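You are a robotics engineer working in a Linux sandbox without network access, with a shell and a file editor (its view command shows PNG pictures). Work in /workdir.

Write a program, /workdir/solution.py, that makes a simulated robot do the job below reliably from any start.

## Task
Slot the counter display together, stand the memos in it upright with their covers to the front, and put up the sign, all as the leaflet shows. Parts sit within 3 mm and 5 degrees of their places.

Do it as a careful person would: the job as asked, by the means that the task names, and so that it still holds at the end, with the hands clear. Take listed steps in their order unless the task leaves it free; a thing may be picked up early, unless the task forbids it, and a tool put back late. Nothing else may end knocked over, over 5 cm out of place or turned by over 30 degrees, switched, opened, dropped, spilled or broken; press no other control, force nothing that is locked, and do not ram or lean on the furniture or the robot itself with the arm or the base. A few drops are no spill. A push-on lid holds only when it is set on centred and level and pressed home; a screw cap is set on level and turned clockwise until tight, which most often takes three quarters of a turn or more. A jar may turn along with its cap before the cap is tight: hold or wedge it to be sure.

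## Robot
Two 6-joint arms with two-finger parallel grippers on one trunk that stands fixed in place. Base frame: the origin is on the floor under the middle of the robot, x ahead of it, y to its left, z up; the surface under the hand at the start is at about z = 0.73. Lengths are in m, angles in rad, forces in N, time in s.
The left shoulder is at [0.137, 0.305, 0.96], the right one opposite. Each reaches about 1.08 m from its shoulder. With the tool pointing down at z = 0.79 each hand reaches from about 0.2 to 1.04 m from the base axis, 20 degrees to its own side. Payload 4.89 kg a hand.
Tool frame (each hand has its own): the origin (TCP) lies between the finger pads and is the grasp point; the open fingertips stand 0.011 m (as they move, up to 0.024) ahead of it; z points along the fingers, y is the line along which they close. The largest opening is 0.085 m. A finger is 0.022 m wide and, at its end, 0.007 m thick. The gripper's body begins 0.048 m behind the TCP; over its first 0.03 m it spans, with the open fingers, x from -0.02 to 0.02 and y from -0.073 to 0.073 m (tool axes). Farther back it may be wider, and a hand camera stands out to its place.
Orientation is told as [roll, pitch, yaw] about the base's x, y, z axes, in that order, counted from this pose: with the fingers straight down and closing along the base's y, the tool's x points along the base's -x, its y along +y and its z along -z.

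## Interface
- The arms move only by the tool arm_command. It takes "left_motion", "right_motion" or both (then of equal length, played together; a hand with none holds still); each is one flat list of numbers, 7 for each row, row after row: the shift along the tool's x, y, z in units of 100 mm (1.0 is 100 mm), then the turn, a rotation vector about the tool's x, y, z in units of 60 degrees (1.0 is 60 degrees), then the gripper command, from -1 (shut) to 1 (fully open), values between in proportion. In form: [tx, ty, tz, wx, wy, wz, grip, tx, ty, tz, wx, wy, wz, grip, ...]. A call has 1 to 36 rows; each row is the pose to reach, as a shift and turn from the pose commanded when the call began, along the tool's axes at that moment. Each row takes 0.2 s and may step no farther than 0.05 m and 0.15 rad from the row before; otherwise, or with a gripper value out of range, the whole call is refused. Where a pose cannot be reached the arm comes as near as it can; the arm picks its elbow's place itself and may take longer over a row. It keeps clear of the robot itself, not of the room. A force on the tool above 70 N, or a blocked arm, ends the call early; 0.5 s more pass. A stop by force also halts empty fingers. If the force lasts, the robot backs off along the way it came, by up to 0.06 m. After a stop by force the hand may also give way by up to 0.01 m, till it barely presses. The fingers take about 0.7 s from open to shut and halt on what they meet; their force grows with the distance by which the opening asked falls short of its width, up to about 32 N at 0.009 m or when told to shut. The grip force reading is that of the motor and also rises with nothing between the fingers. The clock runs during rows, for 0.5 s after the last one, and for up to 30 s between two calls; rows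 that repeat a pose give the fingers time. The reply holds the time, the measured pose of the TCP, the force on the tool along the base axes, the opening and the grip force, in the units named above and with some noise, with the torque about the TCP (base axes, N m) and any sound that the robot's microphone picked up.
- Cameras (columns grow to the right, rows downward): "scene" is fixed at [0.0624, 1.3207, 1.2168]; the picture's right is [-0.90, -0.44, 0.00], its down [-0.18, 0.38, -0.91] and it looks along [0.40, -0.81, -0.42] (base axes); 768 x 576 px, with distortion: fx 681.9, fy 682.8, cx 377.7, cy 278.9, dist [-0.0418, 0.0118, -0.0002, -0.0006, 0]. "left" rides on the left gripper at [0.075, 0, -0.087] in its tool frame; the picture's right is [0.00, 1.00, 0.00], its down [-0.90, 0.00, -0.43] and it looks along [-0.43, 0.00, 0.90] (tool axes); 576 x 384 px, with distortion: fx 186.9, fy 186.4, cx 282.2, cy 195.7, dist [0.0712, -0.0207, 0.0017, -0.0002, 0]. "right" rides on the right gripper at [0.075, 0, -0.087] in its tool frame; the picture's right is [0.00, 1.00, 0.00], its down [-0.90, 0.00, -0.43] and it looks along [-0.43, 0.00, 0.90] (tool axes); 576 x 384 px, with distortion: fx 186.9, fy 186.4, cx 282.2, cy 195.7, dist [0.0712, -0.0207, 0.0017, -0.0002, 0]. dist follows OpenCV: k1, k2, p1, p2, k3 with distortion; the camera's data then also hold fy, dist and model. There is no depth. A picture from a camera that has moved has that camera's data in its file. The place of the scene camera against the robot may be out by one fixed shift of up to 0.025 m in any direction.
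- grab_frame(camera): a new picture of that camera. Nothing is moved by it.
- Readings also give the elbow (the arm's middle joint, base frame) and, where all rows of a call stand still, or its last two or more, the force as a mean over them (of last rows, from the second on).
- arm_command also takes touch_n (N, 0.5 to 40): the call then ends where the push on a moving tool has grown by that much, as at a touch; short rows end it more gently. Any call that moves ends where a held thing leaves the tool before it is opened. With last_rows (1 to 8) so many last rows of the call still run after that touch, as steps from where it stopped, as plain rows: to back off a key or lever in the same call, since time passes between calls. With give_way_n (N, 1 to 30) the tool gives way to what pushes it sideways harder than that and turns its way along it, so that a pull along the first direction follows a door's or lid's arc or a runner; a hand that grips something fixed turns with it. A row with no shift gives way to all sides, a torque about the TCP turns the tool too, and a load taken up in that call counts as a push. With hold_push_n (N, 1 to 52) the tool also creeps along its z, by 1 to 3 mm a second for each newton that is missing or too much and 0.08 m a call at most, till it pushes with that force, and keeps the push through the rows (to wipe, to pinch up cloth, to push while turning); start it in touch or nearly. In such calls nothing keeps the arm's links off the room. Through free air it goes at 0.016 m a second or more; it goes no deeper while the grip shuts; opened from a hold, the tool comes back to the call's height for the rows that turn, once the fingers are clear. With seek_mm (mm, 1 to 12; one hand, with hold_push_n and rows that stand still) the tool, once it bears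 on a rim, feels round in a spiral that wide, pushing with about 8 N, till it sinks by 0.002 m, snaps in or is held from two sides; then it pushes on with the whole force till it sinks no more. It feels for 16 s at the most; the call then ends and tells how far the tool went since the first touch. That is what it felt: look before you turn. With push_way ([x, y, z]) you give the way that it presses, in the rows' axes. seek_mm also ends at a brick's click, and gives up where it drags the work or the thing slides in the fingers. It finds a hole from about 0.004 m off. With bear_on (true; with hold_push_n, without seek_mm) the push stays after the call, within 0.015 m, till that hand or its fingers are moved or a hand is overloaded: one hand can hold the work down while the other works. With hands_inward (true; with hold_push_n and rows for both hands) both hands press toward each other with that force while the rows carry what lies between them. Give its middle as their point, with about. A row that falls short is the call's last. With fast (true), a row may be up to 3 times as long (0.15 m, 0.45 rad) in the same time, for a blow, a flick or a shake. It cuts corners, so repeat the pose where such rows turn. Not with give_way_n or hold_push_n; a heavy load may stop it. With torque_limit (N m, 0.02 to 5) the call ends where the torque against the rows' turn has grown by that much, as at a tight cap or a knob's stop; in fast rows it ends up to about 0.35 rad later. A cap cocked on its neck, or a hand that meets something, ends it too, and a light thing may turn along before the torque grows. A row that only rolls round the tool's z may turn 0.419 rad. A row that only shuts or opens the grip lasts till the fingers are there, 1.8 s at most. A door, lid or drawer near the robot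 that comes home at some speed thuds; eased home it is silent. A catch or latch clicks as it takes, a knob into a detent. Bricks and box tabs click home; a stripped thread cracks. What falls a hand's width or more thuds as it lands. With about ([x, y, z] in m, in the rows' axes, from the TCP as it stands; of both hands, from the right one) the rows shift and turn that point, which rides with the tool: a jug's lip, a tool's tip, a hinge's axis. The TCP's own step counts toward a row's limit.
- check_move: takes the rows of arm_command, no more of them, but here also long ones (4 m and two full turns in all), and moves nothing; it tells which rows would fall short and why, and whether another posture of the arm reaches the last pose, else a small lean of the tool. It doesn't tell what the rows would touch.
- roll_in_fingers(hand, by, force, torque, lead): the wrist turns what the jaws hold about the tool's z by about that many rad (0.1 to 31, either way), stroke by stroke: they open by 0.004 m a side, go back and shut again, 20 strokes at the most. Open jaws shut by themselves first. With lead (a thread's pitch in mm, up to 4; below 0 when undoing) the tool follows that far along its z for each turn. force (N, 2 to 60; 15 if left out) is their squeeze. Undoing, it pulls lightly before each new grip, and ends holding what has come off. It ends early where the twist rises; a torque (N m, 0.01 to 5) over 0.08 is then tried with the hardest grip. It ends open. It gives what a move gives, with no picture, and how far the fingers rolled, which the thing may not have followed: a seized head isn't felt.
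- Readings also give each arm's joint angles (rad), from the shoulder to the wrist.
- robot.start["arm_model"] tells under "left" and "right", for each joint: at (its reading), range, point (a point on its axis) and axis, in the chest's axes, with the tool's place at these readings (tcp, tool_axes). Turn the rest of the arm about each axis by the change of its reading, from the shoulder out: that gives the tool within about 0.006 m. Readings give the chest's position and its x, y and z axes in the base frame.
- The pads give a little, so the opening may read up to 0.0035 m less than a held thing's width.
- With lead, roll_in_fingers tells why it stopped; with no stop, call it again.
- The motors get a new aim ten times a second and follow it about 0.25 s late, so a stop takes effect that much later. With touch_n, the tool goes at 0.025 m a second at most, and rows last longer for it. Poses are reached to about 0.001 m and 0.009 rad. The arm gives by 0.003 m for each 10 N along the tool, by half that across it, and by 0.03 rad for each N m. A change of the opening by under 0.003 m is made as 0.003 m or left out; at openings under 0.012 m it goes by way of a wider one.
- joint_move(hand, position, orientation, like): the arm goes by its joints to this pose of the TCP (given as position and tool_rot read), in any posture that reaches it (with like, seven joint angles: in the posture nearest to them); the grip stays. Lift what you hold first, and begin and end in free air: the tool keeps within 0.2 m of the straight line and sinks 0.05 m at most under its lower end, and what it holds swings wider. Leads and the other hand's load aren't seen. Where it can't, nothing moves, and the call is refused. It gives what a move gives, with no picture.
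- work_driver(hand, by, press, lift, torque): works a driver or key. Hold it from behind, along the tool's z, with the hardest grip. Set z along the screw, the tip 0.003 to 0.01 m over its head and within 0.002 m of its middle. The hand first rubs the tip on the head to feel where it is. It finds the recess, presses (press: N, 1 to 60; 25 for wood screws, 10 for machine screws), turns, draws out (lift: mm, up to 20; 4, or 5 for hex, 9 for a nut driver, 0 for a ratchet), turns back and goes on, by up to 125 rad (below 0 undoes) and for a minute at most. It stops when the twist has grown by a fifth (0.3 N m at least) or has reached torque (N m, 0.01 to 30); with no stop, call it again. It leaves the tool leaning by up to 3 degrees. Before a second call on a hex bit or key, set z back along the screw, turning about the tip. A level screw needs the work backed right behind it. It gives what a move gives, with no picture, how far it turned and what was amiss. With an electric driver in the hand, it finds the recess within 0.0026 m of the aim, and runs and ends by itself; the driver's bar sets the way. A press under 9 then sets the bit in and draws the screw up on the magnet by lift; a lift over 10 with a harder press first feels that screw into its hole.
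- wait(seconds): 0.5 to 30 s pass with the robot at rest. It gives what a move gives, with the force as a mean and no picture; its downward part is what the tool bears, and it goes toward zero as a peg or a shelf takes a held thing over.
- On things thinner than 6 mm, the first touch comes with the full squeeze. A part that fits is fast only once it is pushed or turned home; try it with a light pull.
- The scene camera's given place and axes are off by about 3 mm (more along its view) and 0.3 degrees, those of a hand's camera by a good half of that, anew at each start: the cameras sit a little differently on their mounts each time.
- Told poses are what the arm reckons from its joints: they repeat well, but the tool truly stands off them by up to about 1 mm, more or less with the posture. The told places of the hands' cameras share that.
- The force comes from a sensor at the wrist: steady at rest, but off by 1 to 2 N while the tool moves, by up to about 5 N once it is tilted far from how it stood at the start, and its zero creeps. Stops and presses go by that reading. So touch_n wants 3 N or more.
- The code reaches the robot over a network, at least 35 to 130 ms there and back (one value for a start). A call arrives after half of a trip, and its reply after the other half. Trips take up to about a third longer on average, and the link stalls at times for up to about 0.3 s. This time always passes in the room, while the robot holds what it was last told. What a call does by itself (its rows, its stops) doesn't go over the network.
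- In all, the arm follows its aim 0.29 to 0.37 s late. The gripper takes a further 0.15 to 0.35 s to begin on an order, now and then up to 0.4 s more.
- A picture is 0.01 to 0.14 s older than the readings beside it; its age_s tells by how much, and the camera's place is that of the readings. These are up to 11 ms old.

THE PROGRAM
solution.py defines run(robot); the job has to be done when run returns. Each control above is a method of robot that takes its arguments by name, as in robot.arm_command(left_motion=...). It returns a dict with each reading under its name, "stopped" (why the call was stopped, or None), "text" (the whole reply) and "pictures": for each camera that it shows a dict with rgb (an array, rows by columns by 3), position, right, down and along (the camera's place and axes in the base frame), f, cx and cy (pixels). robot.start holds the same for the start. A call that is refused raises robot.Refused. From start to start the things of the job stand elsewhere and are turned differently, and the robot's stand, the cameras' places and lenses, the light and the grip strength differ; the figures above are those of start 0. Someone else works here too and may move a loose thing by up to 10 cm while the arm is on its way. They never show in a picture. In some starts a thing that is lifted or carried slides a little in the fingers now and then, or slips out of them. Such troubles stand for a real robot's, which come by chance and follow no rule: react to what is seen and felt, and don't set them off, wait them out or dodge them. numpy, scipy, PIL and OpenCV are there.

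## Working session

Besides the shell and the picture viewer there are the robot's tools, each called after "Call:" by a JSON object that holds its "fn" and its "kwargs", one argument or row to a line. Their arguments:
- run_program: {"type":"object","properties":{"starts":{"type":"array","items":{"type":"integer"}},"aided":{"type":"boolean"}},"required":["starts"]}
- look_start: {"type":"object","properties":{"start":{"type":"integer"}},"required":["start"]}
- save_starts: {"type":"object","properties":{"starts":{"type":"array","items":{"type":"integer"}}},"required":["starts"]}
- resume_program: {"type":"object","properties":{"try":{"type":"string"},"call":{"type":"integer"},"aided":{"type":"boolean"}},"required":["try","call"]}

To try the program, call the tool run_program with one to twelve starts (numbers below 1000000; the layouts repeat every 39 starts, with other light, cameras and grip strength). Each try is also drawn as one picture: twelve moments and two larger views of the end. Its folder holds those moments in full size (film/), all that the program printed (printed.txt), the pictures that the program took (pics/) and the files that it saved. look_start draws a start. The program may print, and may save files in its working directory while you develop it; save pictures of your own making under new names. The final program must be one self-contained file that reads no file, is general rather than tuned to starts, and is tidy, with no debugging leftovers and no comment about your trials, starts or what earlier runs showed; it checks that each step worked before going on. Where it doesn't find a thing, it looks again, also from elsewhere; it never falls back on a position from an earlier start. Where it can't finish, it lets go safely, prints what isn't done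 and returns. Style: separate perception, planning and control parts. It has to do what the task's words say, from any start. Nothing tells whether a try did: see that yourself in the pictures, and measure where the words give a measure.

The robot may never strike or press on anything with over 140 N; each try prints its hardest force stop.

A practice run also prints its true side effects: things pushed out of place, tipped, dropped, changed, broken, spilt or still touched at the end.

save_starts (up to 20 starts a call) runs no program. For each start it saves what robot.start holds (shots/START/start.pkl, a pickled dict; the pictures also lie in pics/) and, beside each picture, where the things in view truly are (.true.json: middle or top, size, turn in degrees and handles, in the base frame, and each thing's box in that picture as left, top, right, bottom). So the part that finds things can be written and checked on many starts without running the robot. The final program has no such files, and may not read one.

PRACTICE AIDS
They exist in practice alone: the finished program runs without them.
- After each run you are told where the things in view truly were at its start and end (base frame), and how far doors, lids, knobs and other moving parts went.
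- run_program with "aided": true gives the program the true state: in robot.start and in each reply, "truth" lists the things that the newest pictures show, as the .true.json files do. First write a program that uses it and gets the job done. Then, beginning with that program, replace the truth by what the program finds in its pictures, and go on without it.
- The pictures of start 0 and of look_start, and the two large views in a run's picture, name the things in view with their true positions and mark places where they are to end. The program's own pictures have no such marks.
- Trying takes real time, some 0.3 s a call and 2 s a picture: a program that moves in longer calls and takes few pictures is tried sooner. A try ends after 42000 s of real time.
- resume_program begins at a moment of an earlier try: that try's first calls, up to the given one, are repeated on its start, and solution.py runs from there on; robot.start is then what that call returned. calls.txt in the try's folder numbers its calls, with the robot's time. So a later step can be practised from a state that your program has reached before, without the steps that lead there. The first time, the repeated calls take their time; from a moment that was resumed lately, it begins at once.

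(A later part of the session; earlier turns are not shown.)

```bash
cd /workdir && cat src/c_vision.py src/d_survey.py
```

```text
# ======================================================================================
# Perception
# ======================================================================================

class Mount:
    """The correction to a camera's told pose: as calibrated (seat), and for the newest pictures (local)."""

    def __init__(self, play, calibrated_play):
        self.local = self.seat = np.eye(4)
        self.play, self.calibrated_play = play, calibrated_play

    def calibrate(self):
        self.seat, self.play = self.local, self.calibrated_play


class View:
    """One picture with its camera, and the robot's own parts as they stood when it was taken."""

    def __init__(self, picture, mount, robot_boxes):
        axes = np.array([picture["right"], picture["down"], picture["along"]], float).T
        self.told = pose(picture["position"], Rotation.from_matrix(axes).as_matrix())
        self.focal = np.array([picture["f"], picture.get("fy", picture["f"])], float)
        self.centre = np.array([picture["cx"], picture["cy"]], float)
        self.dist = np.array(picture.get("dist", np.zeros(5)), float)
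        self.mount, self.robot_boxes = mount, robot_boxes
        self.rgb = np.asarray(picture["rgb"], np.uint8)
        self.size = np.array(self.rgb.shape[1::-1])
        self.corner = 1.05 * norm(self.size / 2 / self.focal)
        mix = np.array([[0.3, 0.5, 0.2], [1.0, -1.0, 0.0], [0.4, 0.4, -0.8]], np.float32)
        self.tones = cv2.transform(np.log(self.rgb.astype(np.float32) + 25), mix)
        self.tones[..., 1:] = cv2.GaussianBlur(self.tones[..., 1:], (0, 0), 0.6)

    @property
    def pose(self):
        return self.told @ self.mount.local

    @cached_property
    def hues(self):
        """Lightness, red over green and yellow over blue, as logarithms, with the bright parts as white."""
        logs = np.log(self.rgb.astype(np.float32) + 8)
        light = logs.mean(2)
        white = (light >= np.percentile(light, 60)) & (self.rgb.max(2) < 250)
        cast = np.median((logs - light[..., None])[white], 0) if white.any() else 0
        mix = np.array([[1 / 3, 1 / 3, 1 / 3], [1, -1, 0], [0.5, 0.5, -1]], np.float32)
        return cv2.transform(logs - np.float32(cast + np.percentile(light, 85)), mix)

    def project(self, points):
        """The pixels of points; far outside the picture for those that are out of view."""
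        T = self.pose
        q = (points - T[:3, 3]) @ T[:3, :3]
        depth = np.maximum(q[..., 2], 1e-4)
        x, y = q[..., 0] / depth, q[..., 1] / depth
        r = x * x + y * y
        k1, k2, p1, p2, k3 = self.dist
        scale = 1 + r * (k1 + r * (k2 + r * k3))
        bent = np.stack([x * scale + 2 * p1 * x * y + p2 * (r + 2 * x * x),
                         y * scale + p1 * (r + 2 * y * y) + 2 * p2 * x * y], -1)
        return np.where(r[..., None] < self.corner ** 2, bent * self.focal + self.centre, -1000.0)

    def inside(self, pixels, margin=3):
        return ((pixels > margin) & (pixels < self.size - 1 - margin)).all(-1)

    def sees(self, points, boxes):
        """Which points are in the picture and hidden neither by the boxes nor by the robot."""
        seen = self.inside(self.project(points))
        for hiding in (self.robot_boxes, boxes):
            seen[seen] = ~hiding.hide(self.pose[:3, 3], points[seen])
        return seen

    @staticmethod
    def sample(image, pixels):
        grid = pixels.astype(np.float32).reshape(len(pixels), -1, 2)
        values = cv2.remap(image, grid[..., 0], grid[..., 1], cv2.INTER_LINEAR, borderMode=cv2.BORDER_REPLICATE)
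        return values.reshape(pixels.shape[:-1] + image.shape[2:])


class Trace:
    """The edge samples of one body that one view can see, and what the picture shows across them."""

    STEP = 0.5
    FAINT = 0.05

    def __init__(self, view, body, hiding):
        self.view, self.body = view, body
        T = body.pose
        edges = body.shape.edges
        points = carry(T, edges[:, 0])
        sight = unit(view.pose[:3, 3] - points)
        turned = edges[:, 1:] @ T[:3, :3].T
        facing = (turned[:, 1:] * sight[:, None]).sum(-1).max(1) > 0.03
        facing &= abs((turned[:, 0] * sight).sum(-1)) < 0.99
        facing[facing] = view.sees(points[facing] + 0.001 * sight[facing], hiding)
        self.edges = edges[facing]

    def look(self, reach):
        """Project the samples, and measure the contrast along each one's normal, so many pixels far."""
        view, T = self.view, self.body.pose
        self.points = carry(T, self.edges[:, 0])
        self.pixels = view.project(self.points)
        slopes = (view.project(self.points[:, None] + 1e-4 * np.eye(3)) - self.pixels[:, None]) / 1e-4
        along = unit(np.einsum("ni,nij->nj", self.edges[:, 1] @ T[:3, :3].T, slopes))
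        self.normal = along[:, ::-1] * (1, -1)
        self.gain = np.einsum("nij,nj->ni", slopes, self.normal)
        offsets = np.arange(-reach - 1.5, reach + 1.6, self.STEP)
        across = self.pixels[:, None] + offsets[:, None] * self.normal[:, None]
        tones = sum(view.sample(view.tones, across + side * along[:, None]) for side in (-0.8, 0, 0.8)) / 3
        tones = tones[:, 2:] + 2 * tones[:, 1:-1] + tones[:, :-2]
        self.contrast = norm(tones[:, 2:] - tones[:, :-2], axis=-1) / 4
        self.offsets = offsets[2:-2]

    def peaks(self):
        c = self.contrast
        top = (c[:, 1:-1] >= c[:, :-2]) & (c[:, 1:-1] > c[:, 2:])
        bend = np.maximum(2 * c[:, 1:-1] - c[:, :-2] - c[:, 2:], 1e-9)
        at = self.offsets[1:-1] + self.STEP * np.clip((c[:, 2:] - c[:, :-2]) / (2 * bend), -0.5, 0.5)
        strength = c[:, 1:-1] ** 2 / (c[:, 1:-1] ** 2 + self.FAINT ** 2)
        return at, strength * top

    def nearest(self, width):
        """For each sample the offset of the likeliest edge in the picture, and the trust in it."""
        at, strength = self.peaks()
        trust = strength * np.exp(-0.5 * (at / width) ** 2)
        pick = np.arange(len(at)), trust.argmax(1)
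        return at[pick], trust[pick]

    def rewards(self, width):
        """For each sample and each offset, how near a clear edge it lies."""
        strength = self.peaks()[1].astype(np.float32)
        table = strength.copy()
        for k in range(1, min(int(2.5 * width / self.STEP) + 1, strength.shape[1])):
            fade = np.float32(np.exp(-0.5 * (k * self.STEP / width) ** 2))
            table[:, k:] = np.maximum(table[:, k:], fade * strength[:, :-k])
            table[:, :-k] = np.maximum(table[:, :-k], fade * strength[:, k:])
        return table

    def leverage(self, frame):
        """Pixels along each normal for a shift along, and a turn about, the axes of a frame."""
        R = frame[:3, :3]
        return np.c_[self.gain @ R, np.cross(self.points - frame[:3, 3], self.gain) @ R]

    def swell(self):
        """Pixels along each normal by which a part may look thicker than it is. The fit allows for that."""
        return 0.3 * MM * (self.gain @ self.body.pose[:3, 1]) * np.sign(self.edges[:, 0, 1])


Match = namedtuple("Match", "share count")


class Fitter:
    """Moves bodies, and corrects cameras, until the bodies' edges lie on those in the pictures."""

    def __init__(self, bodies):
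        self.bodies = bodies

    def traces(self, views, bodies):
        shown = list(dict.fromkeys(list(self.bodies) + list(bodies)))
        boxes = {b: b.boxes for b in shown}
        traces = []
        for body in bodies:
            hiding = Boxes.join(boxes[b].grown(-0.0004 if b is body else 0.0002) for b in shown)
            traces += [Trace(view, body, hiding) for view in views]
        return [t for t in traces if len(t.edges)]

    def match(self, views, bodies):
        """The share of the bodies' visible edges that the pictures bear out, and their number."""
        trust = [np.zeros(0)]
        for trace in self.traces(views, bodies):
            trace.look(2)
            trust.append(trace.nearest(0.8)[1])
        trust = np.concatenate(trust)
        return Match(trust.sum() / max(len(trust), 1), len(trust))

    def search(self, views, bodies, mover, span, pivot=np.eye(4), tries=6000):
        """Shift and turn the mover, within the span, to where the bodies' edges fit best."""
        traces = self.traces(views, bodies)
        if not traces:
            return
        free = np.nonzero(span)[0]
        levers = []
        for trace in traces:
            trace.look(1)
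            frame = trace.view.pose if isinstance(mover, Mount) else mover.pose @ pivot
            levers.append(trace.leverage(frame)[:, free] * span[free] * (-1 if isinstance(mover, Mount) else 1))
        lever = np.concatenate(levers)
        pixels = np.maximum(np.percentile(abs(lever), 85, axis=0), 0.3)
        step = max(0.7, (np.prod(2 * pixels + 1) / tries) ** (1 / len(free)))
        reach = int(min(60, np.percentile(abs(lever).sum(1), 95) + 3))
        tables = []
        for trace in traces:
            trace.look(reach)
            tables.append(trace.rewards(0.75 * step))
        table = np.concatenate(tables)
        table = np.pad(table - table.mean(1, keepdims=True), ((0, 0), (1, 1)))
        grid = np.array(list(itertools.product(*(np.linspace(-1, 1, 2 * int(np.ceil(p / step)) + 1) for p in pixels))))
        rows = np.arange(0, len(table), max(1, len(table) // 1200))
        index = (grid @ lever[rows].T / Trace.STEP + table.shape[1] / 2).astype(np.int32)
        score = table[rows, np.clip(index, 0, table.shape[1] - 1)].sum(1)
        move = np.zeros(6)
        move[free] = grid[np.argmax(score * (1 - 0.03 * (grid ** 2).sum(1)))] * span[free]
        mover.local = mover.local @ pivot @ untwist(move) @ inv(pivot)
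        if step > 1.0:
            finer = np.zeros(6)
            finer[free] = span[free] * np.minimum(1, 1.6 * step / pixels)
            self.search(views, bodies, mover, finer, pivot, tries)

    def refine(self, views, bodies, movers, homes=None, widths=(1.5, 1.0, 0.7, 0.7)):
        """Least squares over the movers (bodies or mounts), each with a spread.

        The spread counts from a mover's entry in homes, or else from where it is now.
        Returns how far each mover may still be off.
        """
        homes = {m: (homes or {}).get(m, m.local) for m in movers}
        slots = {m: slice(6 * k, 6 * k + 6) for k, m in enumerate(movers)}
        prior = np.diag(1 / (np.concatenate(list(movers.values())) ** 2 + 1e-14))
        traces = self.traces(views, bodies)
        for width in widths:
            normal = prior.copy()
            pull = -prior @ np.concatenate([twist(inv(homes[m]) @ m.local) for m in movers])
            for trace in traces:
                trace.look(3)
                offset, trust = trace.nearest(width)
                lever = np.zeros((len(offset), len(pull)))
                for mover in trace.body.lineage():
                    if mover in slots:
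                        lever[:, slots[mover]] = trace.leverage(mover.pose)
                if trace.view.mount in slots:
                    lever[:, slots[trace.view.mount]] = -trace.leverage(trace.view.pose)
                weight, swell = trust / 0.6 ** 2, trace.swell()
                weighted = lever.T * weight
                weighted -= np.outer(weighted @ swell, weight * swell) / (weight @ swell ** 2 + 1)
                normal += weighted @ lever
                pull += weighted @ offset
            step = np.linalg.solve(normal, pull)
            for mover in movers:
                mover.local = mover.local @ untwist(step[slots[mover]])
        doubts = np.sqrt(np.diag(inv(normal)))
        return {m: doubts[slots[m]] for m in movers}


def ramp(value, low, high):
    return np.clip((value - low) / (high - low), 0, 1)


def colour_shares(hues):
    """How much each pixel looks like each of the kit's colours, from 0 to 1."""
    light, red, yellow = np.moveaxis(hues, -1, 0)
    wood = ramp(yellow, 0.1, 0.2) * ramp(red, 0.02, 0.1) * ramp(red + yellow, 1.0, 0.8)
    teal, purple = ramp(red, -0.1, -0.3), ramp(yellow, -0.1, -0.22) * ramp(red, -0.1, 0.0)
    orange = ramp(red + yellow, 0.65, 0.85) * ramp(yellow, 0.2, 0.35) * ramp(red, 0.2, 0.3)
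    return {"wood": wood, "walnut": wood * ramp(light, 0.15, -0.45), "birch": wood * ramp(light, -1.0, -0.6),
            "teal": teal, "purple": purple, "orange": orange, "cover": np.maximum.reduce([teal, purple, orange]),
            "crimson": ramp(red - yellow, 0.35, 0.6) * ramp(red, 0.4, 0.6), "yellow": ramp(yellow - red, 0.35, 0.6),
            "plain": ramp(np.hypot(red, yellow), 0.25, 0.12), "dark": ramp(light, -0.2, -0.6)}


class Survey:
    """What several views agree on at each spot of level planes over the table."""

    CELL = 0.004

    def __init__(self, views, low, high):
        self.views, self.layers = views, {}
        self.low = np.array(low[:2], float)
        self.size = 2 * np.ceil((np.array(high[:2]) - self.low) / self.CELL / 2).astype(int)

    def layer(self, height):
        level = round(height / self.CELL)
        if level not in self.layers:
            spots = self.low + (2 * np.stack(np.indices(self.size // 2), -1) + 0.5) * self.CELL
            points = np.insert(spots, 2, TABLE_Z + level * self.CELL, axis=-1)
            sums, weights = {}, 0.1
            for view in self.views:
                looks, weight = self._looks(view, points)
                sums = {name: sums.get(name, 0) + weight * look for name, look in looks.items()}
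                weights = weights + weight
            self.layers[level] = {name: (total / weights).astype(np.float32) for name, total in sums.items()}
        return self.layers[level]

    def _looks(self, view, points):
        def to_cells(image):
            return cv2.resize(image, tuple(self.size[::-1].tolist()), interpolation=cv2.INTER_AREA)

        sight = view.pose[:3, 3] - points
        seen = view.sees(points.reshape(-1, 3), Boxes()).reshape(points.shape[:2])
        sharp = np.minimum(1, view.focal[0] * 0.0025 * sight[..., 2] / (sight ** 2).sum(-1)).clip(0) ** 2
        weight = to_cells(cv2.erode(seen.astype(np.float32), np.ones((3, 3))) * sharp)
        fine = cv2.resize(view.project(points).astype(np.float32), None, fx=4, fy=4)
        hues = view.sample(view.hues, fine)
        dx, dy = (cv2.Sobel(hues, cv2.CV_32F, *order, scale=1 / 8) for order in ((0, 1), (1, 0)))
        xx, yy, xy = (cv2.GaussianBlur((a * b).sum(-1), (0, 0), 1.0) for a, b in ((dx, dx), (dy, dy), (dx, dy)))
        energy = xx + yy + 0.04 ** 2
        looks = {"cos": to_cells((yy - xx) / energy), "sin": to_cells(-2 * xy / energy)}
        return {**colour_shares(to_cells(hues)), **looks}, weight

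    def places(self, members, count, yaws):
        """The likeliest poses, each with its score, of a group of (shape, pose within the group)."""
        marks = [(look, carry(T, points), weight / len(points), heading(T))
                 for shape, T in members for look, points, weight in shape.marks]
        total = sum(max(weight, 0) * len(points) for _, points, weight, _ in marks)
        pad = int(max(norm(points[:, :2], axis=1).max() for _, points, _, _ in marks) / self.CELL) + 2
        found = []
        for yaw in yaws:
            score = np.zeros(self.size, np.float32)
            for look, points, weight, turn in marks:
                layer, twice = self.layer(points[0, 2]), 2 * (yaw + turn)
                image = layer[look] if look != "edge" else cv2.addWeighted(
                    layer["cos"], np.cos(twice), layer["sin"], np.sin(twice), 0)
                image = cv2.copyMakeBorder(image * np.float32(weight / total), *[pad] * 4, cv2.BORDER_CONSTANT)
                for i, j in np.round(carry(standing(0, 0, 0, yaw), points)[:, :2] / self.CELL).astype(int) + pad:
                    score += image[i:i + self.size[0], j:j + self.size[1]]
            peaks = np.argwhere((score == cv2.dilate(score, np.ones((7, 7)))) & (score > 0.6 * score.max()))
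            found += [(score[tuple(at)], *(self.low + at * self.CELL), yaw) for at in peaks]
        best = []
        for score, x, y, yaw in sorted(found, reverse=True):
            if all(np.hypot(x - b[1], y - b[2]) > 0.025 or abs(wrap(yaw - b[3])) > 15 * DEG for b in best):
                best.append((score, x, y, yaw))
            if len(best) == count:
                break
        return [(score, standing(x, y, TABLE_Z, yaw)) for score, x, y, yaw in best]
```

```bash
cd /workdir && cat src/e_scene.py src/g_control.py
```

```text
class Scene:
    """What is known of the things on the table, and the ways to bring that up to date from pictures."""

    ON_TABLE = spread(3, 3, 0, 0, 0, 1)
    BORNE_OUT = 0.45
    AREA = (0.05, -0.7), (1.35, 1.2)
    STANDS = (RAIL_RACK, LONG_RACK, SHORT_RACK, UPRIGHT_RACK, BASE, LEAFLET)

    def __init__(self):
        self.bodies = []
        self.stands = {}
        self.fitter = Fitter(self.bodies)

    def group(self, root):
        return [b for b in self.bodies if root in b.lineage()]

    def obstacles(self, without=()):
        return Boxes.join(b.boxes for b in self.bodies if b not in without)

    def unused(self):
        """The parts that are not yet in the display."""
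        return [b for b in self.bodies if b not in self.stands.values() and b.parent is not self.stands[BASE]]

    def skyline(self):
        """The height of the tallest thing of the kit that stands on the table."""
        stands = [root for root in self.stands.values() if root.shape is not LEAFLET]
        return max([b.boxes.corners()[:, 2].max() for root in stands for b in self.group(root)], default=TABLE_Z)

    def footprint(self):
        """The outline round all stands, inside which there is sure to be table."""
        corners = np.concatenate([root.boxes.corners() for root in self.stands.values()])
        return cv2.convexHull(corners[:, :2].astype(np.float32))

    def discover(self, views):
        """Look for the stands that are still missing: the racks, the base and the leaflet."""
        survey = Survey(views, *self.AREA)
        for shape in self.STANDS:
            if shape not in self.stands:
                root = Body(shape, np.eye(4))
                members = [root] + [Body(part, seat, root, RACK_PLAY[part]) for part, seat in RACK_SEATS.get(shape, [])]
                if self.place(members, survey):
                    self.stands[shape] = root
                    self.bodies += members
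        return len(self.stands) == len(self.STANDS)

    def find_again(self, views, root):
        """Look for a stand round the place where it was last seen."""
        middle, yaws = root.pose[:2, 3], heading(root.pose) + np.arange(-60, 61, 3) * DEG
        return self.place(self.group(root), Survey(views, middle - 0.34, middle + 0.34), yaws)

    def place(self, members, survey, yaws=np.arange(0, 360, 4) * DEG):
        """Put a stand, with what it carries, where the survey's pictures show it best."""
        root, others = members[0], self.obstacles(members)
        layout = [(b.shape, inv(root.pose) @ b.pose) for b in members]
        scored = []
        before = root.local
        for colours, root.local in survey.places(layout, 14, yaws):
            if len(scored) < 6 and root.boxes.gap(others) > -0.012:
                views = nearest_views(survey.views, root, 4)
                self.fitter.search(views, members, root, spread(12, 12, 0, 0, 0, 4), tries=1500)
                self.fitter.refine(views, members, {root: self.ON_TABLE}, widths=(1.5, 1.0))
                scored.append((self.fitter.match(views, members).share + 0.5 * colours, colours, root.local))
        note('place', root.shape.name, *['%.2f/%.2f(%d,%d,%d)' % (s - c / 2, c, *(twist(T)[[0, 1, 5]] / [MM, MM, DEG])) for s, c, T in scored])
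        score, _, best = max(scored, key=lambda entry: entry[0], default=(0, 0, before))
        root.local = best if score > 0.6 else before
        return score > 0.6

    def fit(self, views, bodies, widths=(1.5, 1.0, 0.7, 0.7)):
        """Refine the bodies, and the cameras' mounts with them, each within its play."""
        movers = list(bodies) + [view.mount for view in views]
        plays = {m: self.ON_TABLE if m.play is None else m.play for m in movers}
        return self.fitter.refine(views, bodies, plays, {m: m.seat for m in movers if m.play is not None}, widths)

    def fit_all(self, views):
        """Refine everything at once, with the cameras' mounts taken anew."""
        for view in views:
            view.mount.local = view.mount.seat
        self.fit(views, self.bodies, (2.5, 2.0, 1.5))
        self.fit(views, self.bodies)

    def track(self, views, root, span=spread(4, 4, 0, 0, 0, 1.2)):
        """Bring a stand and what it carries up to date. False if the views do not show it where it was."""
        group, before = self.group(root), root.local
        for view in views:
            view.mount.local = view.mount.seat
        self.fitter.search(views, group, root, span, tries=2500)
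        self.fitter.refine(views, group, {root: self.ON_TABLE}, widths=(1.5, 1.0))
        match = self.fitter.match(views, group)
        if match.share < self.BORNE_OUT:
            note('lost', root.shape.name, match.share, match.count)
            root.local = before
            return False
        self.fit(views, group)
        note('track', root.shape.name, match.share, self.fitter.match(views, group).share, match.count, mm(inv(before) @ root.local)[[0, 1, 5]], 'mount', *[mm(inv(v.mount.seat) @ v.mount.local)[:3] for v in views[-2:]])
        return True

    def locate(self, views, part, span, pivot=np.eye(4)):
        """Find a part within a span of where it is thought to be. It is moved far only if that fits better."""
        start, found = part.local, []
        for searching in (False, True):
            part.local = start
            if searching:
                self.fitter.search(views, [part], part, span, pivot)
            self.fitter.refine(views, [part], {part: part.play})
            found.append((self.fitter.match(views, [part]).share - 0.06 * searching, part.local))
        note('locate', part.shape.name, *[x for s, T in found for x in (s, mm(inv(start) @ T))], [self.fitter.match([v], [part]).count for v in views])
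        share, part.local = max(found, key=lambda entry: entry[0])
        return share

    def out_of_place(self, view):
        """The stands that the scene camera should show well, but does not show where they were."""
        matches = {root: self.fitter.match([view], self.group(root)) for root in self.stands.values()}
        note('stands', *[x for m in matches.values() for x in m])
        return [root for root, match in matches.items() if match.count > 60 and match.share < 0.3]

    def align_camera(self, view):
        """Find how the scene camera truly stands, from the things whose places are known."""
        self.fitter.search([view], self.bodies, view.mount, spread(30, 30, 30))
        self.fitter.refine([view], self.bodies, {view.mount: view.mount.play}, widths=(2, 1.5, 1, 0.7, 0.7))
        view.mount.calibrate()
        note('scene camera', mm(view.mount.local), *self.fitter.match([view], self.bodies))

    def face_hues(self, views, body, xs, side, zs):
        """For each view that faces it, a patch of one face of a part (x by z), not a number where hidden."""
        depth = side * (body.shape.boxes.halves[0, 1] / MM + 0.2)
        points = carry(body.pose, np.array(list(itertools.product(xs, [depth], zs))) * MM)
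        for view in views:
            if side * body.pose[:3, 1] @ unit(view.pose[:3, 3] - points.mean(0)) > 0.15:
                hues = view.sample(view.hues, view.project(points))
                hues[~view.sees(points, self.obstacles([body]).grown(0.002))] = np.nan
                yield hues.reshape(len(xs), len(zs), 3)

    def read_memos(self, views):
        """Give each memo its colour, and turn it so that its spiral is where the pictures show one."""
        memos = [b for b in self.bodies if b.shape is MEMO]
        angles = []
        for memo in memos:
            patches = [p.reshape(-1, 3) for side in (-1, 1)
                       for p in self.face_hues(views, memo, range(-24, 25, 6), side, range(84, 123, 4))]
            _, red, yellow = np.nanmedian(np.concatenate(patches + [np.full((1, 3), 0.0)]), 0)
            angles.append(wrap(np.arctan2(yellow, red) - 70 * DEG))
            ripples = [[], []]
            for end, side in itertools.product((0, 1), (-1, 1)):
                xs = np.arange(33, 41.) * (2 * end - 1)
                for patch in self.face_hues(views, memo, xs, side, np.arange(60, 121.)):
                    ripples[end] += [abs(patch[:, 3:, 0] - patch[:, :-3, 0]).ravel()]
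            left, right = (np.nanmean(np.concatenate(r + [np.zeros(1)])) for r in ripples)
            note('memo', angles[-1] / DEG + 70, np.hypot(red, yellow), left, right)
            memo.seat = memo.local = memo.seat @ standing(0, 0, 0, np.pi * (right > left))
        for shape in (LONG_RACK, SHORT_RACK):
            self.track(nearest_views(views, self.stands[shape], 4), self.stands[shape], spread(7, 2, 0, 0, 0, 1))
        for rank, k in enumerate(np.argsort(angles)):
            memos[k].colour = ("purple", "orange", "teal")[rank * 3 // len(memos)]

    def read_name_rail(self, views):
        """Turn the name rail so that its front is the face with the lettering."""
        rail = next(b for b in self.bodies if b.shape is NAME_RAIL)
        lettering = []
        for side in (-1, 1):
            patches = list(self.face_hues(views, rail, range(-38, 39, 2), side, range(16, 34, 2)))
            lettering.append(max([np.nanstd(p[..., 0]) for p in patches if np.isfinite(p).mean() > 0.5], default=np.nan))
        note('lettering', *lettering)
        if lettering[1] > max(0.15, 2 * np.nan_to_num(lettering[0])):
            rail.seat = rail.local = rail.seat @ standing(0, 0, 0, np.pi)


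def nearest_views(views, body, count):
    """The views that show a body largest."""
    points = body.boxes.corners()

    def size(view):
        return view.sees(points, Boxes()).mean() * view.focal[0] / norm(view.pose[:3, 3] - points.mean(0))

    return sorted(views, key=size, reverse=True)[:count]


# ======================================================================================
# Control
# ======================================================================================

ROW_SHIFT, ROW_TURN, MOST_ROWS = 0.04, 0.13, 36
THINNEST = 0.0008


class Trouble(Exception):
    """A move or a check did not go as planned."""


class Hand:
    """One arm: where it is told to be, where it reads itself to be, and what it holds."""

    def __init__(self, side, start):
        self.side = side
        self.arm = Arm(start["arm_model"][side], np.array(start["chest position"]))
        self.mount = Mount(spread(1.3, 1.3, 1.6, 0.18, 0.18, 0.18), spread(0.5, 0.3, 0.3, 0.04, 0.04, 0.04))
        self.frame = Body(None, np.eye(4))
        self.load, self.resting = None, True
        self.read(start)
        self.aim, self.asked = self.pose, self.opening

    @property
    def pose(self):
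        return self.frame.local

    @property
    def joints(self):
        return self.arm.joints(self.pose)

    def read(self, reply):
        turn = Rotation.from_euler("xyz", reply[self.side + "_tool_rot"]).as_matrix() @ FINGERS_DOWN
        self.frame.local = pose(reply[self.side + "_position"], turn)
        self.opening = float(np.clip(reply[self.side + "_grip_width"], 0, WIDEST))
        self.force = np.array(reply[self.side + "_force"])

    def tool(self, loaded=True):
        """The gripper, with what it holds, in the tool frame."""
        load = [self.load.shape.boxes.at(self.load.local)] if loaded and self.load else []
        return Boxes.join([gripper_boxes(max(self.opening, self.asked)), *load])

    def pick(self):
        """How the hand holds its load."""
        return Pick(self, self.load, inv(self.load.local))

    def boxes(self):
        return Boxes.join([gripper_boxes(self.opening).at(self.pose), self.arm.links(self.joints)])


class Rig:
    """The robot's controls: rows of poses, the grip and the cameras."""

    def __init__(self, robot):
        self.robot = robot
        self.hands = [Hand(side, robot.start) for side in ("left", "right")]
        self.scene_mount = Mount(spread(15, 15, 15, 0.4, 0.4, 0.4), spread(1.2, 1.2, 1.2, 0.03, 0.03, 0.03))
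        self.dither = np.random.default_rng(0)

    def other(self, hand):
        return self.hands[hand is self.hands[0]]

    def view(self, hand, picture):
        """A picture from a hand's camera, or with no hand from the scene camera."""
        if hand is None:
            return View(picture, self.scene_mount, Boxes.join(h.boxes().grown(0.004) for h in self.hands))
        own = gripper_boxes(hand.opening, with_camera=False).at(hand.pose).grown(0.0007)
        return View(picture, hand.mount, Boxes.join([own, self.other(hand).boxes().grown(0.004)]))

    def look(self, hand=None):
        camera = hand.side if hand else "scene"
        return self.view(hand, self.robot.grab_frame(camera=camera)["pictures"][camera])

    def follow(self, hand, poses, opening=None, **options):
        """Lead the tool through the poses, one row each. Returns why it was stopped, if it was."""
        hand.asked = hand.asked if opening is None else opening
        grip = float(np.clip(2 * hand.asked / WIDEST - 1, -1, 1))
        for first in range(0, len(poses), MOST_ROWS):
            batch = poses[first:first + MOST_ROWS]
            steps = [twist(inv(hand.aim) @ T) for T in batch]
            rows = [float(v) for s in steps for v in (*s[:3] / 0.1, *s[3:] / (60 * DEG), grip)]
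            reply = self.robot.arm_command(**{hand.side + "_motion": rows}, **options)
            for each in self.hands:
                each.read(reply)
            miss = twist(inv(hand.pose) @ batch[-1])
            astray = reply["stopped"] or norm(miss[:3]) > 0.004 or norm(miss[3:]) > 0.03
            hand.aim = hand.pose if astray else batch[-1]
            if hand.load and hand.opening < THINNEST:
                raise Trouble(f"the {hand.load.shape.name} has left the fingers")
            if reply["stopped"]:
                note('stopped', reply["stopped"], hand.force)
                return reply["stopped"]
        return None

    def go(self, hand, goal, step=ROW_SHIFT, **options):
        """Move the tool straight to a pose."""
        return self.follow(hand, line(hand.aim, goal, step, ROW_TURN), **options)

    def swing(self, hand, postures, **options):
        """Move the arm through joint postures."""
        poses = []
        for a, b in zip([hand.arm.joints(hand.aim)] + postures, postures):
            fine = hand.arm.tool(np.linspace(a, b, 41))
            steps = np.array([twist(D) for D in inv(fine[:-1]) @ fine[1:]])
            rows = 40 * max(norm(steps[:, :3], axis=1).max() / ROW_SHIFT, norm(steps[:, 3:], axis=1).max() / ROW_TURN)
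            poses += list(hand.arm.tool(np.linspace(a, b, int(rows) + 2)[1:]))
        return self.follow(hand, poses, **options)

    def grip(self, hand, opening):
        """Open or shut the fingers where the hand is."""
        self.follow(hand, [hand.aim] * 4, opening)

    def settle(self, hand, goal, misfit, tries=8):
        """Bring the tool so near a pose that the misfit of its reading is under 1.

        The arm comes to rest on a coarse grid of poses, so the aim is varied a little from try to try.
        """
        self.go(hand, goal, 0.02)
        bias = np.zeros(6)
        for k in range(tries):
            if misfit(hand.pose) < 1 + 0.15 * k:
                break
            bias += 0.5 * twist(inv(hand.pose) @ goal)
            self.go(hand, goal @ untwist(bias + self.dither.uniform(-1, 1, 6) * spread(0.7, 0.3, 0, 0.15, 0.1, 0.1)))
        note('settle', k, misfit(hand.pose))

    def lower(self, hand, depth, touch, aside=np.zeros(3)):
        """Let the tool straight down, slowly at both ends, until it meets something. Returns whether it did.

        Aside is a shift that is made on the way.
        """
        depths = [0.0]
        while depths[-1] < depth - 1e-6:
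            depths.append(min(depth, depths[-1] + (0.005 if 0.006 < depths[-1] < depth - 0.022 else 0.002)))
        poses = [shifted(hand.aim, aside * ramp(d, 0.2 * depth, 0.6 * depth) - d * UP) for d in depths[1:]]
        return bool(self.follow(hand, poses, touch_n=touch))
```

```bash
cd /workdir && cat src/f_planning.py
```

```text
# ======================================================================================
# Planning
# ======================================================================================

# How a kind of part is handled, in millimetres: the spots (x, top, thickness) where it may be held,
# how far the fingers reach down over it, their opening on the way in and on the way out, how far over
# its seat it may be let go, and the turns about the vertical with which it looks the same.
Handling = namedtuple("Handling", "spots overlaps approach release early turns")
RAIL_SPOTS = [(x, 40, 4) for x in (0, 11, -11, 22, -22, 66, -66, 77, -77, 88, -88, 99, -99, 110, -110)]
HANDLING = {
    BASE: Handling([(x, 72, 37) for x in (0, 15, -15)], (22,), 60, 60, 0, (0,)),
    UPRIGHT: Handling([(x, 106, 4) for x in (19, 10, 27)], (28, 20), 20, 16, 0, (0,)),
    NAME_RAIL: Handling(RAIL_SPOTS, (16, 12), 20, 14, 12, (0,)),
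    RAIL: Handling(RAIL_SPOTS, (16, 12), 20, 14, 12, (0, np.pi)),
    MEMO: Handling([(x, 127, 8) for x in (0, 14, -12, 28, -22)], (22,), 24, 20, 0, (0,)),
    SIGN: Handling([(0, 122, 8), (22, 120, 2), (40, 120, 2)], (20, 14), 24, 20, 16, (0,)),
}

# How a kind of part goes into the display: how exactly it is aimed along and through its face and how far
# it is led toward the back of its slot (mm), the push that ends its way down (N), whether it is pressed home,
# its play once it is in, and how far round its seat it is looked for.
Fit = namedtuple("Fit", "slack lead push pressed play search")
RAIL_FIT = Fit((0.7, 0.8), 0, 7, True, spread(0.4, 0.4, 0.5, 1, 0.15, 0.1), spread(0, 0, 20, 0, 5, 0))
FITS = {
    UPRIGHT: Fit((0.7, 0.4), 1.5, 9, True, spread(0.4, 0.3, 0.5, 0.5, 0.2, 0.3), spread(0, 0, 14, 0, 0, 0)),
    NAME_RAIL: RAIL_FIT,
    RAIL: RAIL_FIT,
    MEMO: Fit((0.7, 0.8), 0, 5, False, spread(1, 2, 0.5, 2, 0.2, 1), spread(0, 4, 10, 5, 0, 0)),
    SIGN: Fit((0.5, 0.5), 0, 6, False, spread(0.4, 0.4, 1, 1, 1, 3), spread(0, 0, 20, 3, 3, 0)),
}

Pick = namedtuple("Pick", "hand part grasp")
Setting = namedtuple("Setting", "seat early")


def pointing(place, yaw=0.0, tilt=0.0):
    """A tool pose with the fingers down, then tilted forward, then turned about the vertical."""
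    return standing(*place, yaw) @ pose(turn=(0, -tilt, 0)) @ pose(turn=FINGERS_DOWN)


def raised(T, *heights):
    """A pose, or each of several, at these heights over where it is."""
    return np.array([shifted(T, height * UP) for height in heights])


def backed(T, *distances):
    """A tool pose, or each of several, drawn back along its fingers by these distances."""
    return np.array([T @ pose((0, 0, -distance)) for distance in distances])


@lru_cache(maxsize=None)
def grasps(shape):
    """Ways to hold a part by its faces from above: their costs, and the tool's poses in the part's frame."""
    how, costs, poses = HANDLING[shape], [], []
    for (x, z, thickness), overlap, tilt, flip in itertools.product(how.spots, how.overlaps, range(-52, 53, 4), (0, np.pi)):
        costs.append(abs(tilt) / 10 + abs(x - how.spots[0][0]) / 30 + (how.overlaps[0] - overlap) / 4)
        top = pointing((x * MM, TOP_STEP_Y * MM * (shape is BASE), z * MM), flip, tilt * DEG)
        poses.append(top @ pose((0, 0, (overlap - finger_tip(thickness * MM)) * MM)))
    return np.array(costs), np.array(poses)


class Step:
    """One step of the leaflet: a kind of part and its seat in the base's frame.

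    Entry is the height over its seat at which the part first meets the display as it then stands.
    """

    def __init__(self, name, shape, colour, seat, entry, display):
        self.name, self.shape, self.colour = name, shape, colour
        self.seat, self.entry, self.display = seat, entry, display
        self.part, self.done = None, False

    def release_heights(self, tools, obstacles, margin):
        """How far over these tool poses the part must be let go for the fingers to have room; else infinite."""
        how = HANDLING[self.shape]
        fingers = gripper_boxes(how.release * MM)
        clear, early = np.ones(len(tools), bool), np.full(len(tools), np.inf)
        for height in np.r_[np.linspace(self.entry + 0.012, 0.02, 4), np.arange(16, -1, -2) * MM]:
            clear[clear] = fingers.gaps_at(shifted(tools[clear], height * UP), obstacles, 2 * margin) > margin
            early[clear] = height
        return np.where(early <= how.early * MM, early, np.inf)

    @cached_property
    def grasps(self):
        """Those grasps, with their costs, that leave the hand room at the seat."""
        costs, holds = grasps(self.shape)
        costs = costs + self.release_heights(self.seat @ holds, self.display, 0.0012) / 0.006
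        return costs[costs < np.inf], holds[costs < np.inf]


def leaflet_steps():
    """The leaflet's steps in their order."""
    rows = [(f"upright {k + 1}", UPRIGHT, None, (x, 0, 4), 90, 68) for k, x in enumerate(SLOTS_X)]
    rows += [(f"rail {k}" if k else "name rail", RAIL if k else NAME_RAIL, None, (0, y, z), 0, 36)
             for k, (y, z) in enumerate(RAILS_YZ)]
    rows += [(f"{colour} memo of row {k + 1}", MEMO, colour, (x, y, z), 0, min(70, 112 - z))
             for k, (y, z) in enumerate(POCKETS_YZ) for x, colour in zip(POCKETS_X, COLUMNS)]
    rows += [("sign", SIGN, None, SIGN_XYZ, 0, 30)]
    steps, display = [], BASE.boxes
    for name, shape, colour, place, yaw, entry in rows:
        steps.append(Step(name, shape, colour, standing(*np.array(place) * MM, yaw * DEG), entry * MM, display))
        display = Boxes.join([display, shape.boxes.at(steps[-1].seat)])
    return steps


class Paths:
    """Reach, clearance and routes for the arms."""

    RESTS = {"left": (0.34, 0.58, 1.16), "right": (0.36, -0.56, 1.16)}
    ROOM = Boxes.drawn((0, 1600, -1200, 1400, 600, 1000 * TABLE_Z), (-300, 170, -500, 500, 0, 900))

    def __init__(self, scene, hands):
        self.scene, self.hands = scene, hands

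    def other(self, hand):
        return self.hands[hand is self.hands[0]]

    def rest(self, hand):
        return pointing(self.RESTS[hand.side])

    def obstacles(self, hand, without=(), beside=None):
        """What a hand must avoid while the other one is at a given pose, or else at rest."""
        other = self.other(hand)
        beside = self.rest(other) if beside is None else beside
        return Boxes.join([self.scene.obstacles(without), other.tool(loaded=False).at(beside).grown(0.008),
                           other.arm.links(other.arm.joints(beside)).grown(0.008)])

    @staticmethod
    def strain(hand, poses):
        """How awkward a way through poses (the first axis) is for an arm; infinite if it is out of reach."""
        q, limits = hand.arm.joints(poses), hand.arm.limits
        spare, elbow = np.minimum(q - limits[:, 0], limits[:, 1] - q).min((0, -1)), q[..., 2].min(0)
        lean = abs(hand.arm.lean(q)).max(0)
        possible = (spare > 0.06) & (elbow > 0.14) & (lean < 1.2) & (np.ptp(q[..., 5], axis=0) < 1)
        cost = 6 * ramp(elbow, 0.7, -0.3) + 8 * ramp(elbow, 0.28, 0.14) + 3 * ramp(spare, 0.3, 0.06) + ramp(lean, 0.8, 1.2)
        return np.where(possible, cost, np.inf)

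    def is_clear(self, hand, poses, tool, obstacles, margin):
        return (tool.at(poses).gap(Boxes.join([obstacles, self.ROOM]), 2 * margin) > margin
                and hand.arm.links(hand.arm.joints(poses)).gap(obstacles, 0.02) > 0.008)

    def highest(self, hand, T, height):
        """The pose raised by as much of the height as the arm can reach."""
        while height > 0 and self.strain(hand, raised(T, height)) > 8:
            height -= 0.004
        return shifted(T, max(height, 0) * UP)

    def ladder(self, hand, T, tool, obstacles):
        """Postures that rise from a pose through free room, drawing in where the arm is too short."""
        rungs = [T]
        while rungs[-1][2, 3] < 1.25:
            inward = unit((hand.arm.foot - rungs[-1][:3, 3]) * (1, 1, 0))
            steps = (shifted(rungs[-1], 0.012 * UP + pull * inward) for pull in np.arange(0, 0.04, 0.003))
            rung = next((T for T in steps if self.strain(hand, T[None]) < 11), None)
            if rung is None or not self.is_clear(hand, rung, tool, obstacles, 0.0003):
                break
            rungs.append(rung)
        return list(hand.arm.joints(np.array(rungs)))

    def route(self, hand, goal):
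        """Joint postures that lead a hand, with its load, to a pose through free room; or None."""
        tool, obstacles = hand.tool(), self.obstacles(hand, [hand.load], self.other(hand).pose)
        up, down = self.ladder(hand, hand.aim, tool, obstacles), self.ladder(hand, goal, tool, obstacles)
        overhead = Boxes.join([obstacles, self.ROOM.at(pose((0, 0, self.scene.skyline() - TABLE_Z - 0.015)))])
        middle = hand.arm.tool((up[0] + down[0]) / 2)[:3, 3] - hand.arm.foot
        inside = hand.arm.foot + 0.5 * unit(middle * (1, 1, 0)) + (1.2 - hand.arm.foot[2]) * UP
        detour = hand.arm.joints(pointing(inside))

        def is_free(postures, boxes, margin):
            ways = [np.linspace(a, b, int(abs(b - a) @ (1.0, 0.9, 0.5, 0.3, 0.3, 0.15) / 0.015) + 2)
                    for a, b in zip(postures, postures[1:])]
            poses = hand.arm.tool(np.concatenate(ways))
            return (tool.at(poses).gap(Boxes.join([boxes, self.ROOM]), 2 * margin) > margin
                    and self.is_clear(hand, poses, tool, obstacles, 0.001))

        for boxes, margin in ((overhead, 0.03), (obstacles, 0.03), (obstacles, 0.012), (obstacles, 0.004)):
            free = [[k for k, q in enumerate(rungs) if is_free([q, q], boxes, margin)] for rungs in (up, down)]
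            pairs = sorted(itertools.product(*(sorted(set(ks[::4] + ks[-1:])) for ks in free)), key=sum)
            for by_detour, (i, j) in itertools.product((False, True), pairs):
                between = [np.r_[detour[:5], q[5]] for q in (up[i], down[j])] if by_detour else []
                if is_free([up[i], *between, down[j]], boxes, margin):
                    return up[1:i + 1] + between + down[j::-1]
        return None

    def viewpoint(self, target, toward, distance):
        """A hand and a tool pose whose camera sees a point from about the given direction; or None."""
        options = []
        hands = [hand for hand in self.hands if hand.load] or self.hands
        for hand, blend, roll in itertools.product(hands, np.arange(0, 1.01, 0.125), np.arange(0, 360, 30) * DEG):
            easy = unit(UP + unit((hand.arm.foot - target) * (1, 1, 0)))
            back = unit((1 - blend) * unit(toward) + blend * easy)
            turn = Rotation.align_vectors([back], [UP])[0].as_matrix()
            T = pose(target + distance * back, turn) @ pointing((0, 0, 0), roll) @ pose(-CAMERA_PLACE)
            cost = 4 * blend + self.strain(hand, T[None]) + 1.5 * hand.resting
            if cost < 10:
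                options.append((cost + 0.3 * abs(hand.arm.joints(T) - hand.joints)[5], hand, T))
        for _, hand, T in sorted(options, key=lambda option: option[0]):
            if self.is_clear(hand, T, hand.tool(), self.obstacles(hand, [hand.load]), 0.035):
                return hand, T
        return None


class Planner(Paths):
    """Chooses where the base stands, and which hand holds which part in what way."""

    HANDOVER = 9.0
    HOPELESS = 40.0
    LIFT = 0.036

    def seat_strain(self, hand, step, base_poses, holds):
        return self.strain(hand, raised(base_poses @ step.seat @ holds, 0, step.entry + 0.008))

    def can_take(self, pick):
        way_in = raised(pick.part.pose @ pick.grasp, 0, 0.5 * self.LIFT, self.LIFT)
        fingers = gripper_boxes(HANDLING[pick.part.shape].approach * MM)
        return self.is_clear(pick.hand, way_in, fingers, self.obstacles(pick.hand, [pick.part]), 0.0015)

    def setting(self, pick, step, margin=0.0003):
        """How a part that is held like this goes to the step's seat; None if it cannot."""
        base, options = self.scene.stands[BASE].pose, []
        for turn in HANDLING[step.shape].turns:
            seat = step.seat @ standing(0, 0, 0, turn)
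            home, obstacles = base @ seat @ pick.grasp, self.obstacles(pick.hand, [pick.part])
            early = step.release_heights(home[None], obstacles, margin)[0]
            way = raised(home, min(early, step.entry), step.entry + 0.008)
            cost = self.strain(pick.hand, way) + early / 0.006
            if cost < np.inf and self.is_clear(pick.hand, way, gripper_boxes(0.008), obstacles, margin):
                options.append((cost, Setting(seat, early)))
        return min(options, key=lambda option: option[0])[1] if options else None

    def fetch(self, step, parts):
        """The best way to take one of these parts so that it gets to the step's seat; or None."""
        base, options = self.scene.stands[BASE].pose, []
        for part, hand in itertools.product(parts, self.hands):
            habit = 1.5 * hand.resting - abs(part.seat[1, 3]) / 0.05
            costs, holds = step.grasps
            costs = costs + self.seat_strain(hand, step, base, holds)
            ways = [(costs, standing(0, 0, 0, turn) @ holds, True) for turn in HANDLING[step.shape].turns]
            costs, holds = grasps(step.shape)
            for costs, holds, direct in ways + [(costs + self.HANDOVER, holds, False)]:
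                costs = costs + habit + self.strain(hand, raised(part.pose @ holds, 0, self.LIFT))
                options += [(costs[k], Pick(hand, part, holds[k]), direct) for k in np.nonzero(costs < np.inf)[0]]
        meetings = 0
        for _, pick, direct in sorted(options, key=lambda option: option[0]):
            if (direct or meetings < 12) and self.can_take(pick):
                meetings += not direct
                if self.setting(pick, step, 0.0012) if direct else self.meeting(pick, step):
                    return pick
        return None

    def meeting(self, pick, step):
        """Where a hand holds out its part, and how the other one takes it for the step's seat; or None."""
        giver, taker, shape = pick.hand, self.other(pick.hand), pick.part.shape
        fingers = gripper_boxes(HANDLING[shape].approach * MM)
        costs, holds = step.grasps
        costs = np.tile(costs + self.seat_strain(taker, step, self.scene.stands[BASE].pose, holds), len(HANDLING[shape].turns))
        holds = np.concatenate([standing(0, 0, 0, turn) @ holds for turn in HANDLING[shape].turns])
        gaps = fingers.gaps_at(backed(holds, 0, 0.025, 0.05), fingers.at(backed(pick.grasp, 0, 0.025, 0.05)))
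        costs = np.where(gaps.reshape(3, -1).min(0) > 0.024, costs, np.inf)
        places = itertools.product((0.55, 0.65, 0.75), np.arange(-0.2, 0.31, 0.1), (1.0, 1.06))
        middle = pose(-shape.boxes.corners().mean(0))
        poses = np.array([pose(place, turn) @ middle for place in places for turn in HELD_OUT])
        effort = self.strain(giver, backed(poses @ pick.grasp, 0, 0.05)) + 2 * (1 - poses[:, 2, 2])
        things = self.scene.obstacles([pick.part])
        for k in np.argsort(costs)[:min(8, (costs < np.inf).sum())]:
            taking = Pick(taker, pick.part, holds[k])
            if not self.setting(taking, step, 0.0012):
                continue
            total = effort + self.strain(taker, backed(poses @ holds[k], 0, 0.05))
            total += norm(poses[:, :2, 3] - self.scene.stands[BASE].pose[:2, 3], axis=1) / 0.2
            for T in poses[np.argsort(total)[:min(60, (total < np.inf).sum())]]:
                giving = backed(T @ pick.grasp, 0, 0.05)
                beside = Boxes.join([things, giver.arm.links(giver.arm.joints(giving)).grown(0.03)])
                if (self.is_clear(giver, giving, Boxes.join([fingers, shape.boxes.at(inv(pick.grasp))]), things, 0.04)
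                        and self.is_clear(taker, backed(T @ holds[k], 0, 0.05), fingers, beside, 0.01)):
                    return giving[0], taking
        return None

    def effort(self, steps, base_poses):
        """How hard the steps would be with the base at each of these poses."""
        parts, squares = self.scene.unused(), 0
        for step in steps:
            part = next((p for p in parts if (p.shape, p.colour) == (step.shape, step.colour)), None)
            parts = [p for p in parts if p is not part]
            least = np.full(len(base_poses), self.HOPELESS if part else 0.0)
            for hand in self.hands if part else ():
                costs, holds = step.grasps
                takes = [self.strain(hand, raised(part.pose @ standing(0, 0, 0, turn) @ holds, 0, self.LIFT))
                         for turn in HANDLING[step.shape].turns]
                costs = costs + np.minimum(np.min(takes, 0), self.HANDOVER)
                some = np.argsort(costs)[np.unique(np.geomspace(1, len(costs), 150).astype(int)) - 1]
                seating = self.seat_strain(hand, step, base_poses[:, None], holds[some])
                least = np.minimum(least, (costs[some] + seating).min(1))
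            squares = squares + least ** 2
        return np.sqrt(squares)

    def base_move(self, steps):
        """A grasp of the base and a pose near by where the steps are easier to reach; None if it stands well."""
        base, random = self.scene.stands[BASE], np.random.default_rng(0)
        group = self.scene.group(base)
        bulk = Boxes.join(b.boxes for b in group).at(inv(base.pose))
        others, table = self.scene.obstacles(group), self.scene.footprint()
        room = bulk.at(base.pose).gap(others) - 0.001

        def along(moves, share):
            return np.array([base.pose @ standing(x, y, 0, yaw) for x, y, yaw in share * moves]).reshape(-1, 4, 4)

        def rated(moves):
            for share, margin in ((1, 0.016), (0.5, 0.008), (0.25, 0.008), (0.75, 0.008)):
                moves = moves[bulk.gaps_at(along(moves, share), others, 0.02) > min(margin, room)]
            corners = [BASE.boxes.at(T).corners()[:8, :2].tolist() for T in along(moves, 1)]
            moves = moves[[all(cv2.pointPolygonTest(table, p, True) > -0.002 for p in ps) for ps in corners]][:150]
            size = np.maximum(norm(moves[:, :2], axis=1) / 0.045, abs(moves[:, 2]) / (25 * DEG))
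            return list(zip(self.effort(steps, along(moves, 1)) + 2.5 + size + 4 * (size > 1), map(tuple, moves)))

        as_it_is = self.effort(steps, base.pose[None])[0]
        if as_it_is < 9:
            return None
        scale, best = np.array([0.06, 0.06, 25 * DEG]), [(as_it_is, (0, 0, 0))]
        for shrink in (1, 0.5, 0.25, 0.12):
            seeds = np.array([move for _, move in best[:6]])
            best = sorted(best + rated(random.choice(seeds, 1500) + shrink * scale * random.normal(size=(1500, 3))))
        costs, holds = grasps(BASE)
        note('base move', as_it_is, best[0][0], np.array(best[0][1]) / [MM, MM, DEG])
        for effort, move in best[:40]:
            if effort >= as_it_is:
                break
            way = np.concatenate([along(np.array([move]), share) for share in (0, 0.33, 0.67, 1)])
            tools = np.concatenate([way, raised(way[[0, -1]], self.LIFT)[0]])[:, None] @ holds
            options = [(cost, hand, k) for hand in self.hands
                       for k, cost in enumerate(costs + self.strain(hand, tools)) if cost < 12]
            for _, hand, k in sorted(options, key=lambda option: option[0]):
                pick, fingers = Pick(hand, base, holds[k]), gripper_boxes(HANDLING[BASE].approach * MM)
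                if self.can_take(pick) and self.is_clear(hand, tools[:, k], fingers, self.obstacles(hand, group), 0.004):
                    return pick, way[-1]
        return None


HELD_OUT = [Rotation.from_euler("xyz", angles, degrees=True).as_matrix()
            for angles in itertools.product((0, -45, 45), (0, -25, 25, -50, 50), range(0, 360, 20))]
```

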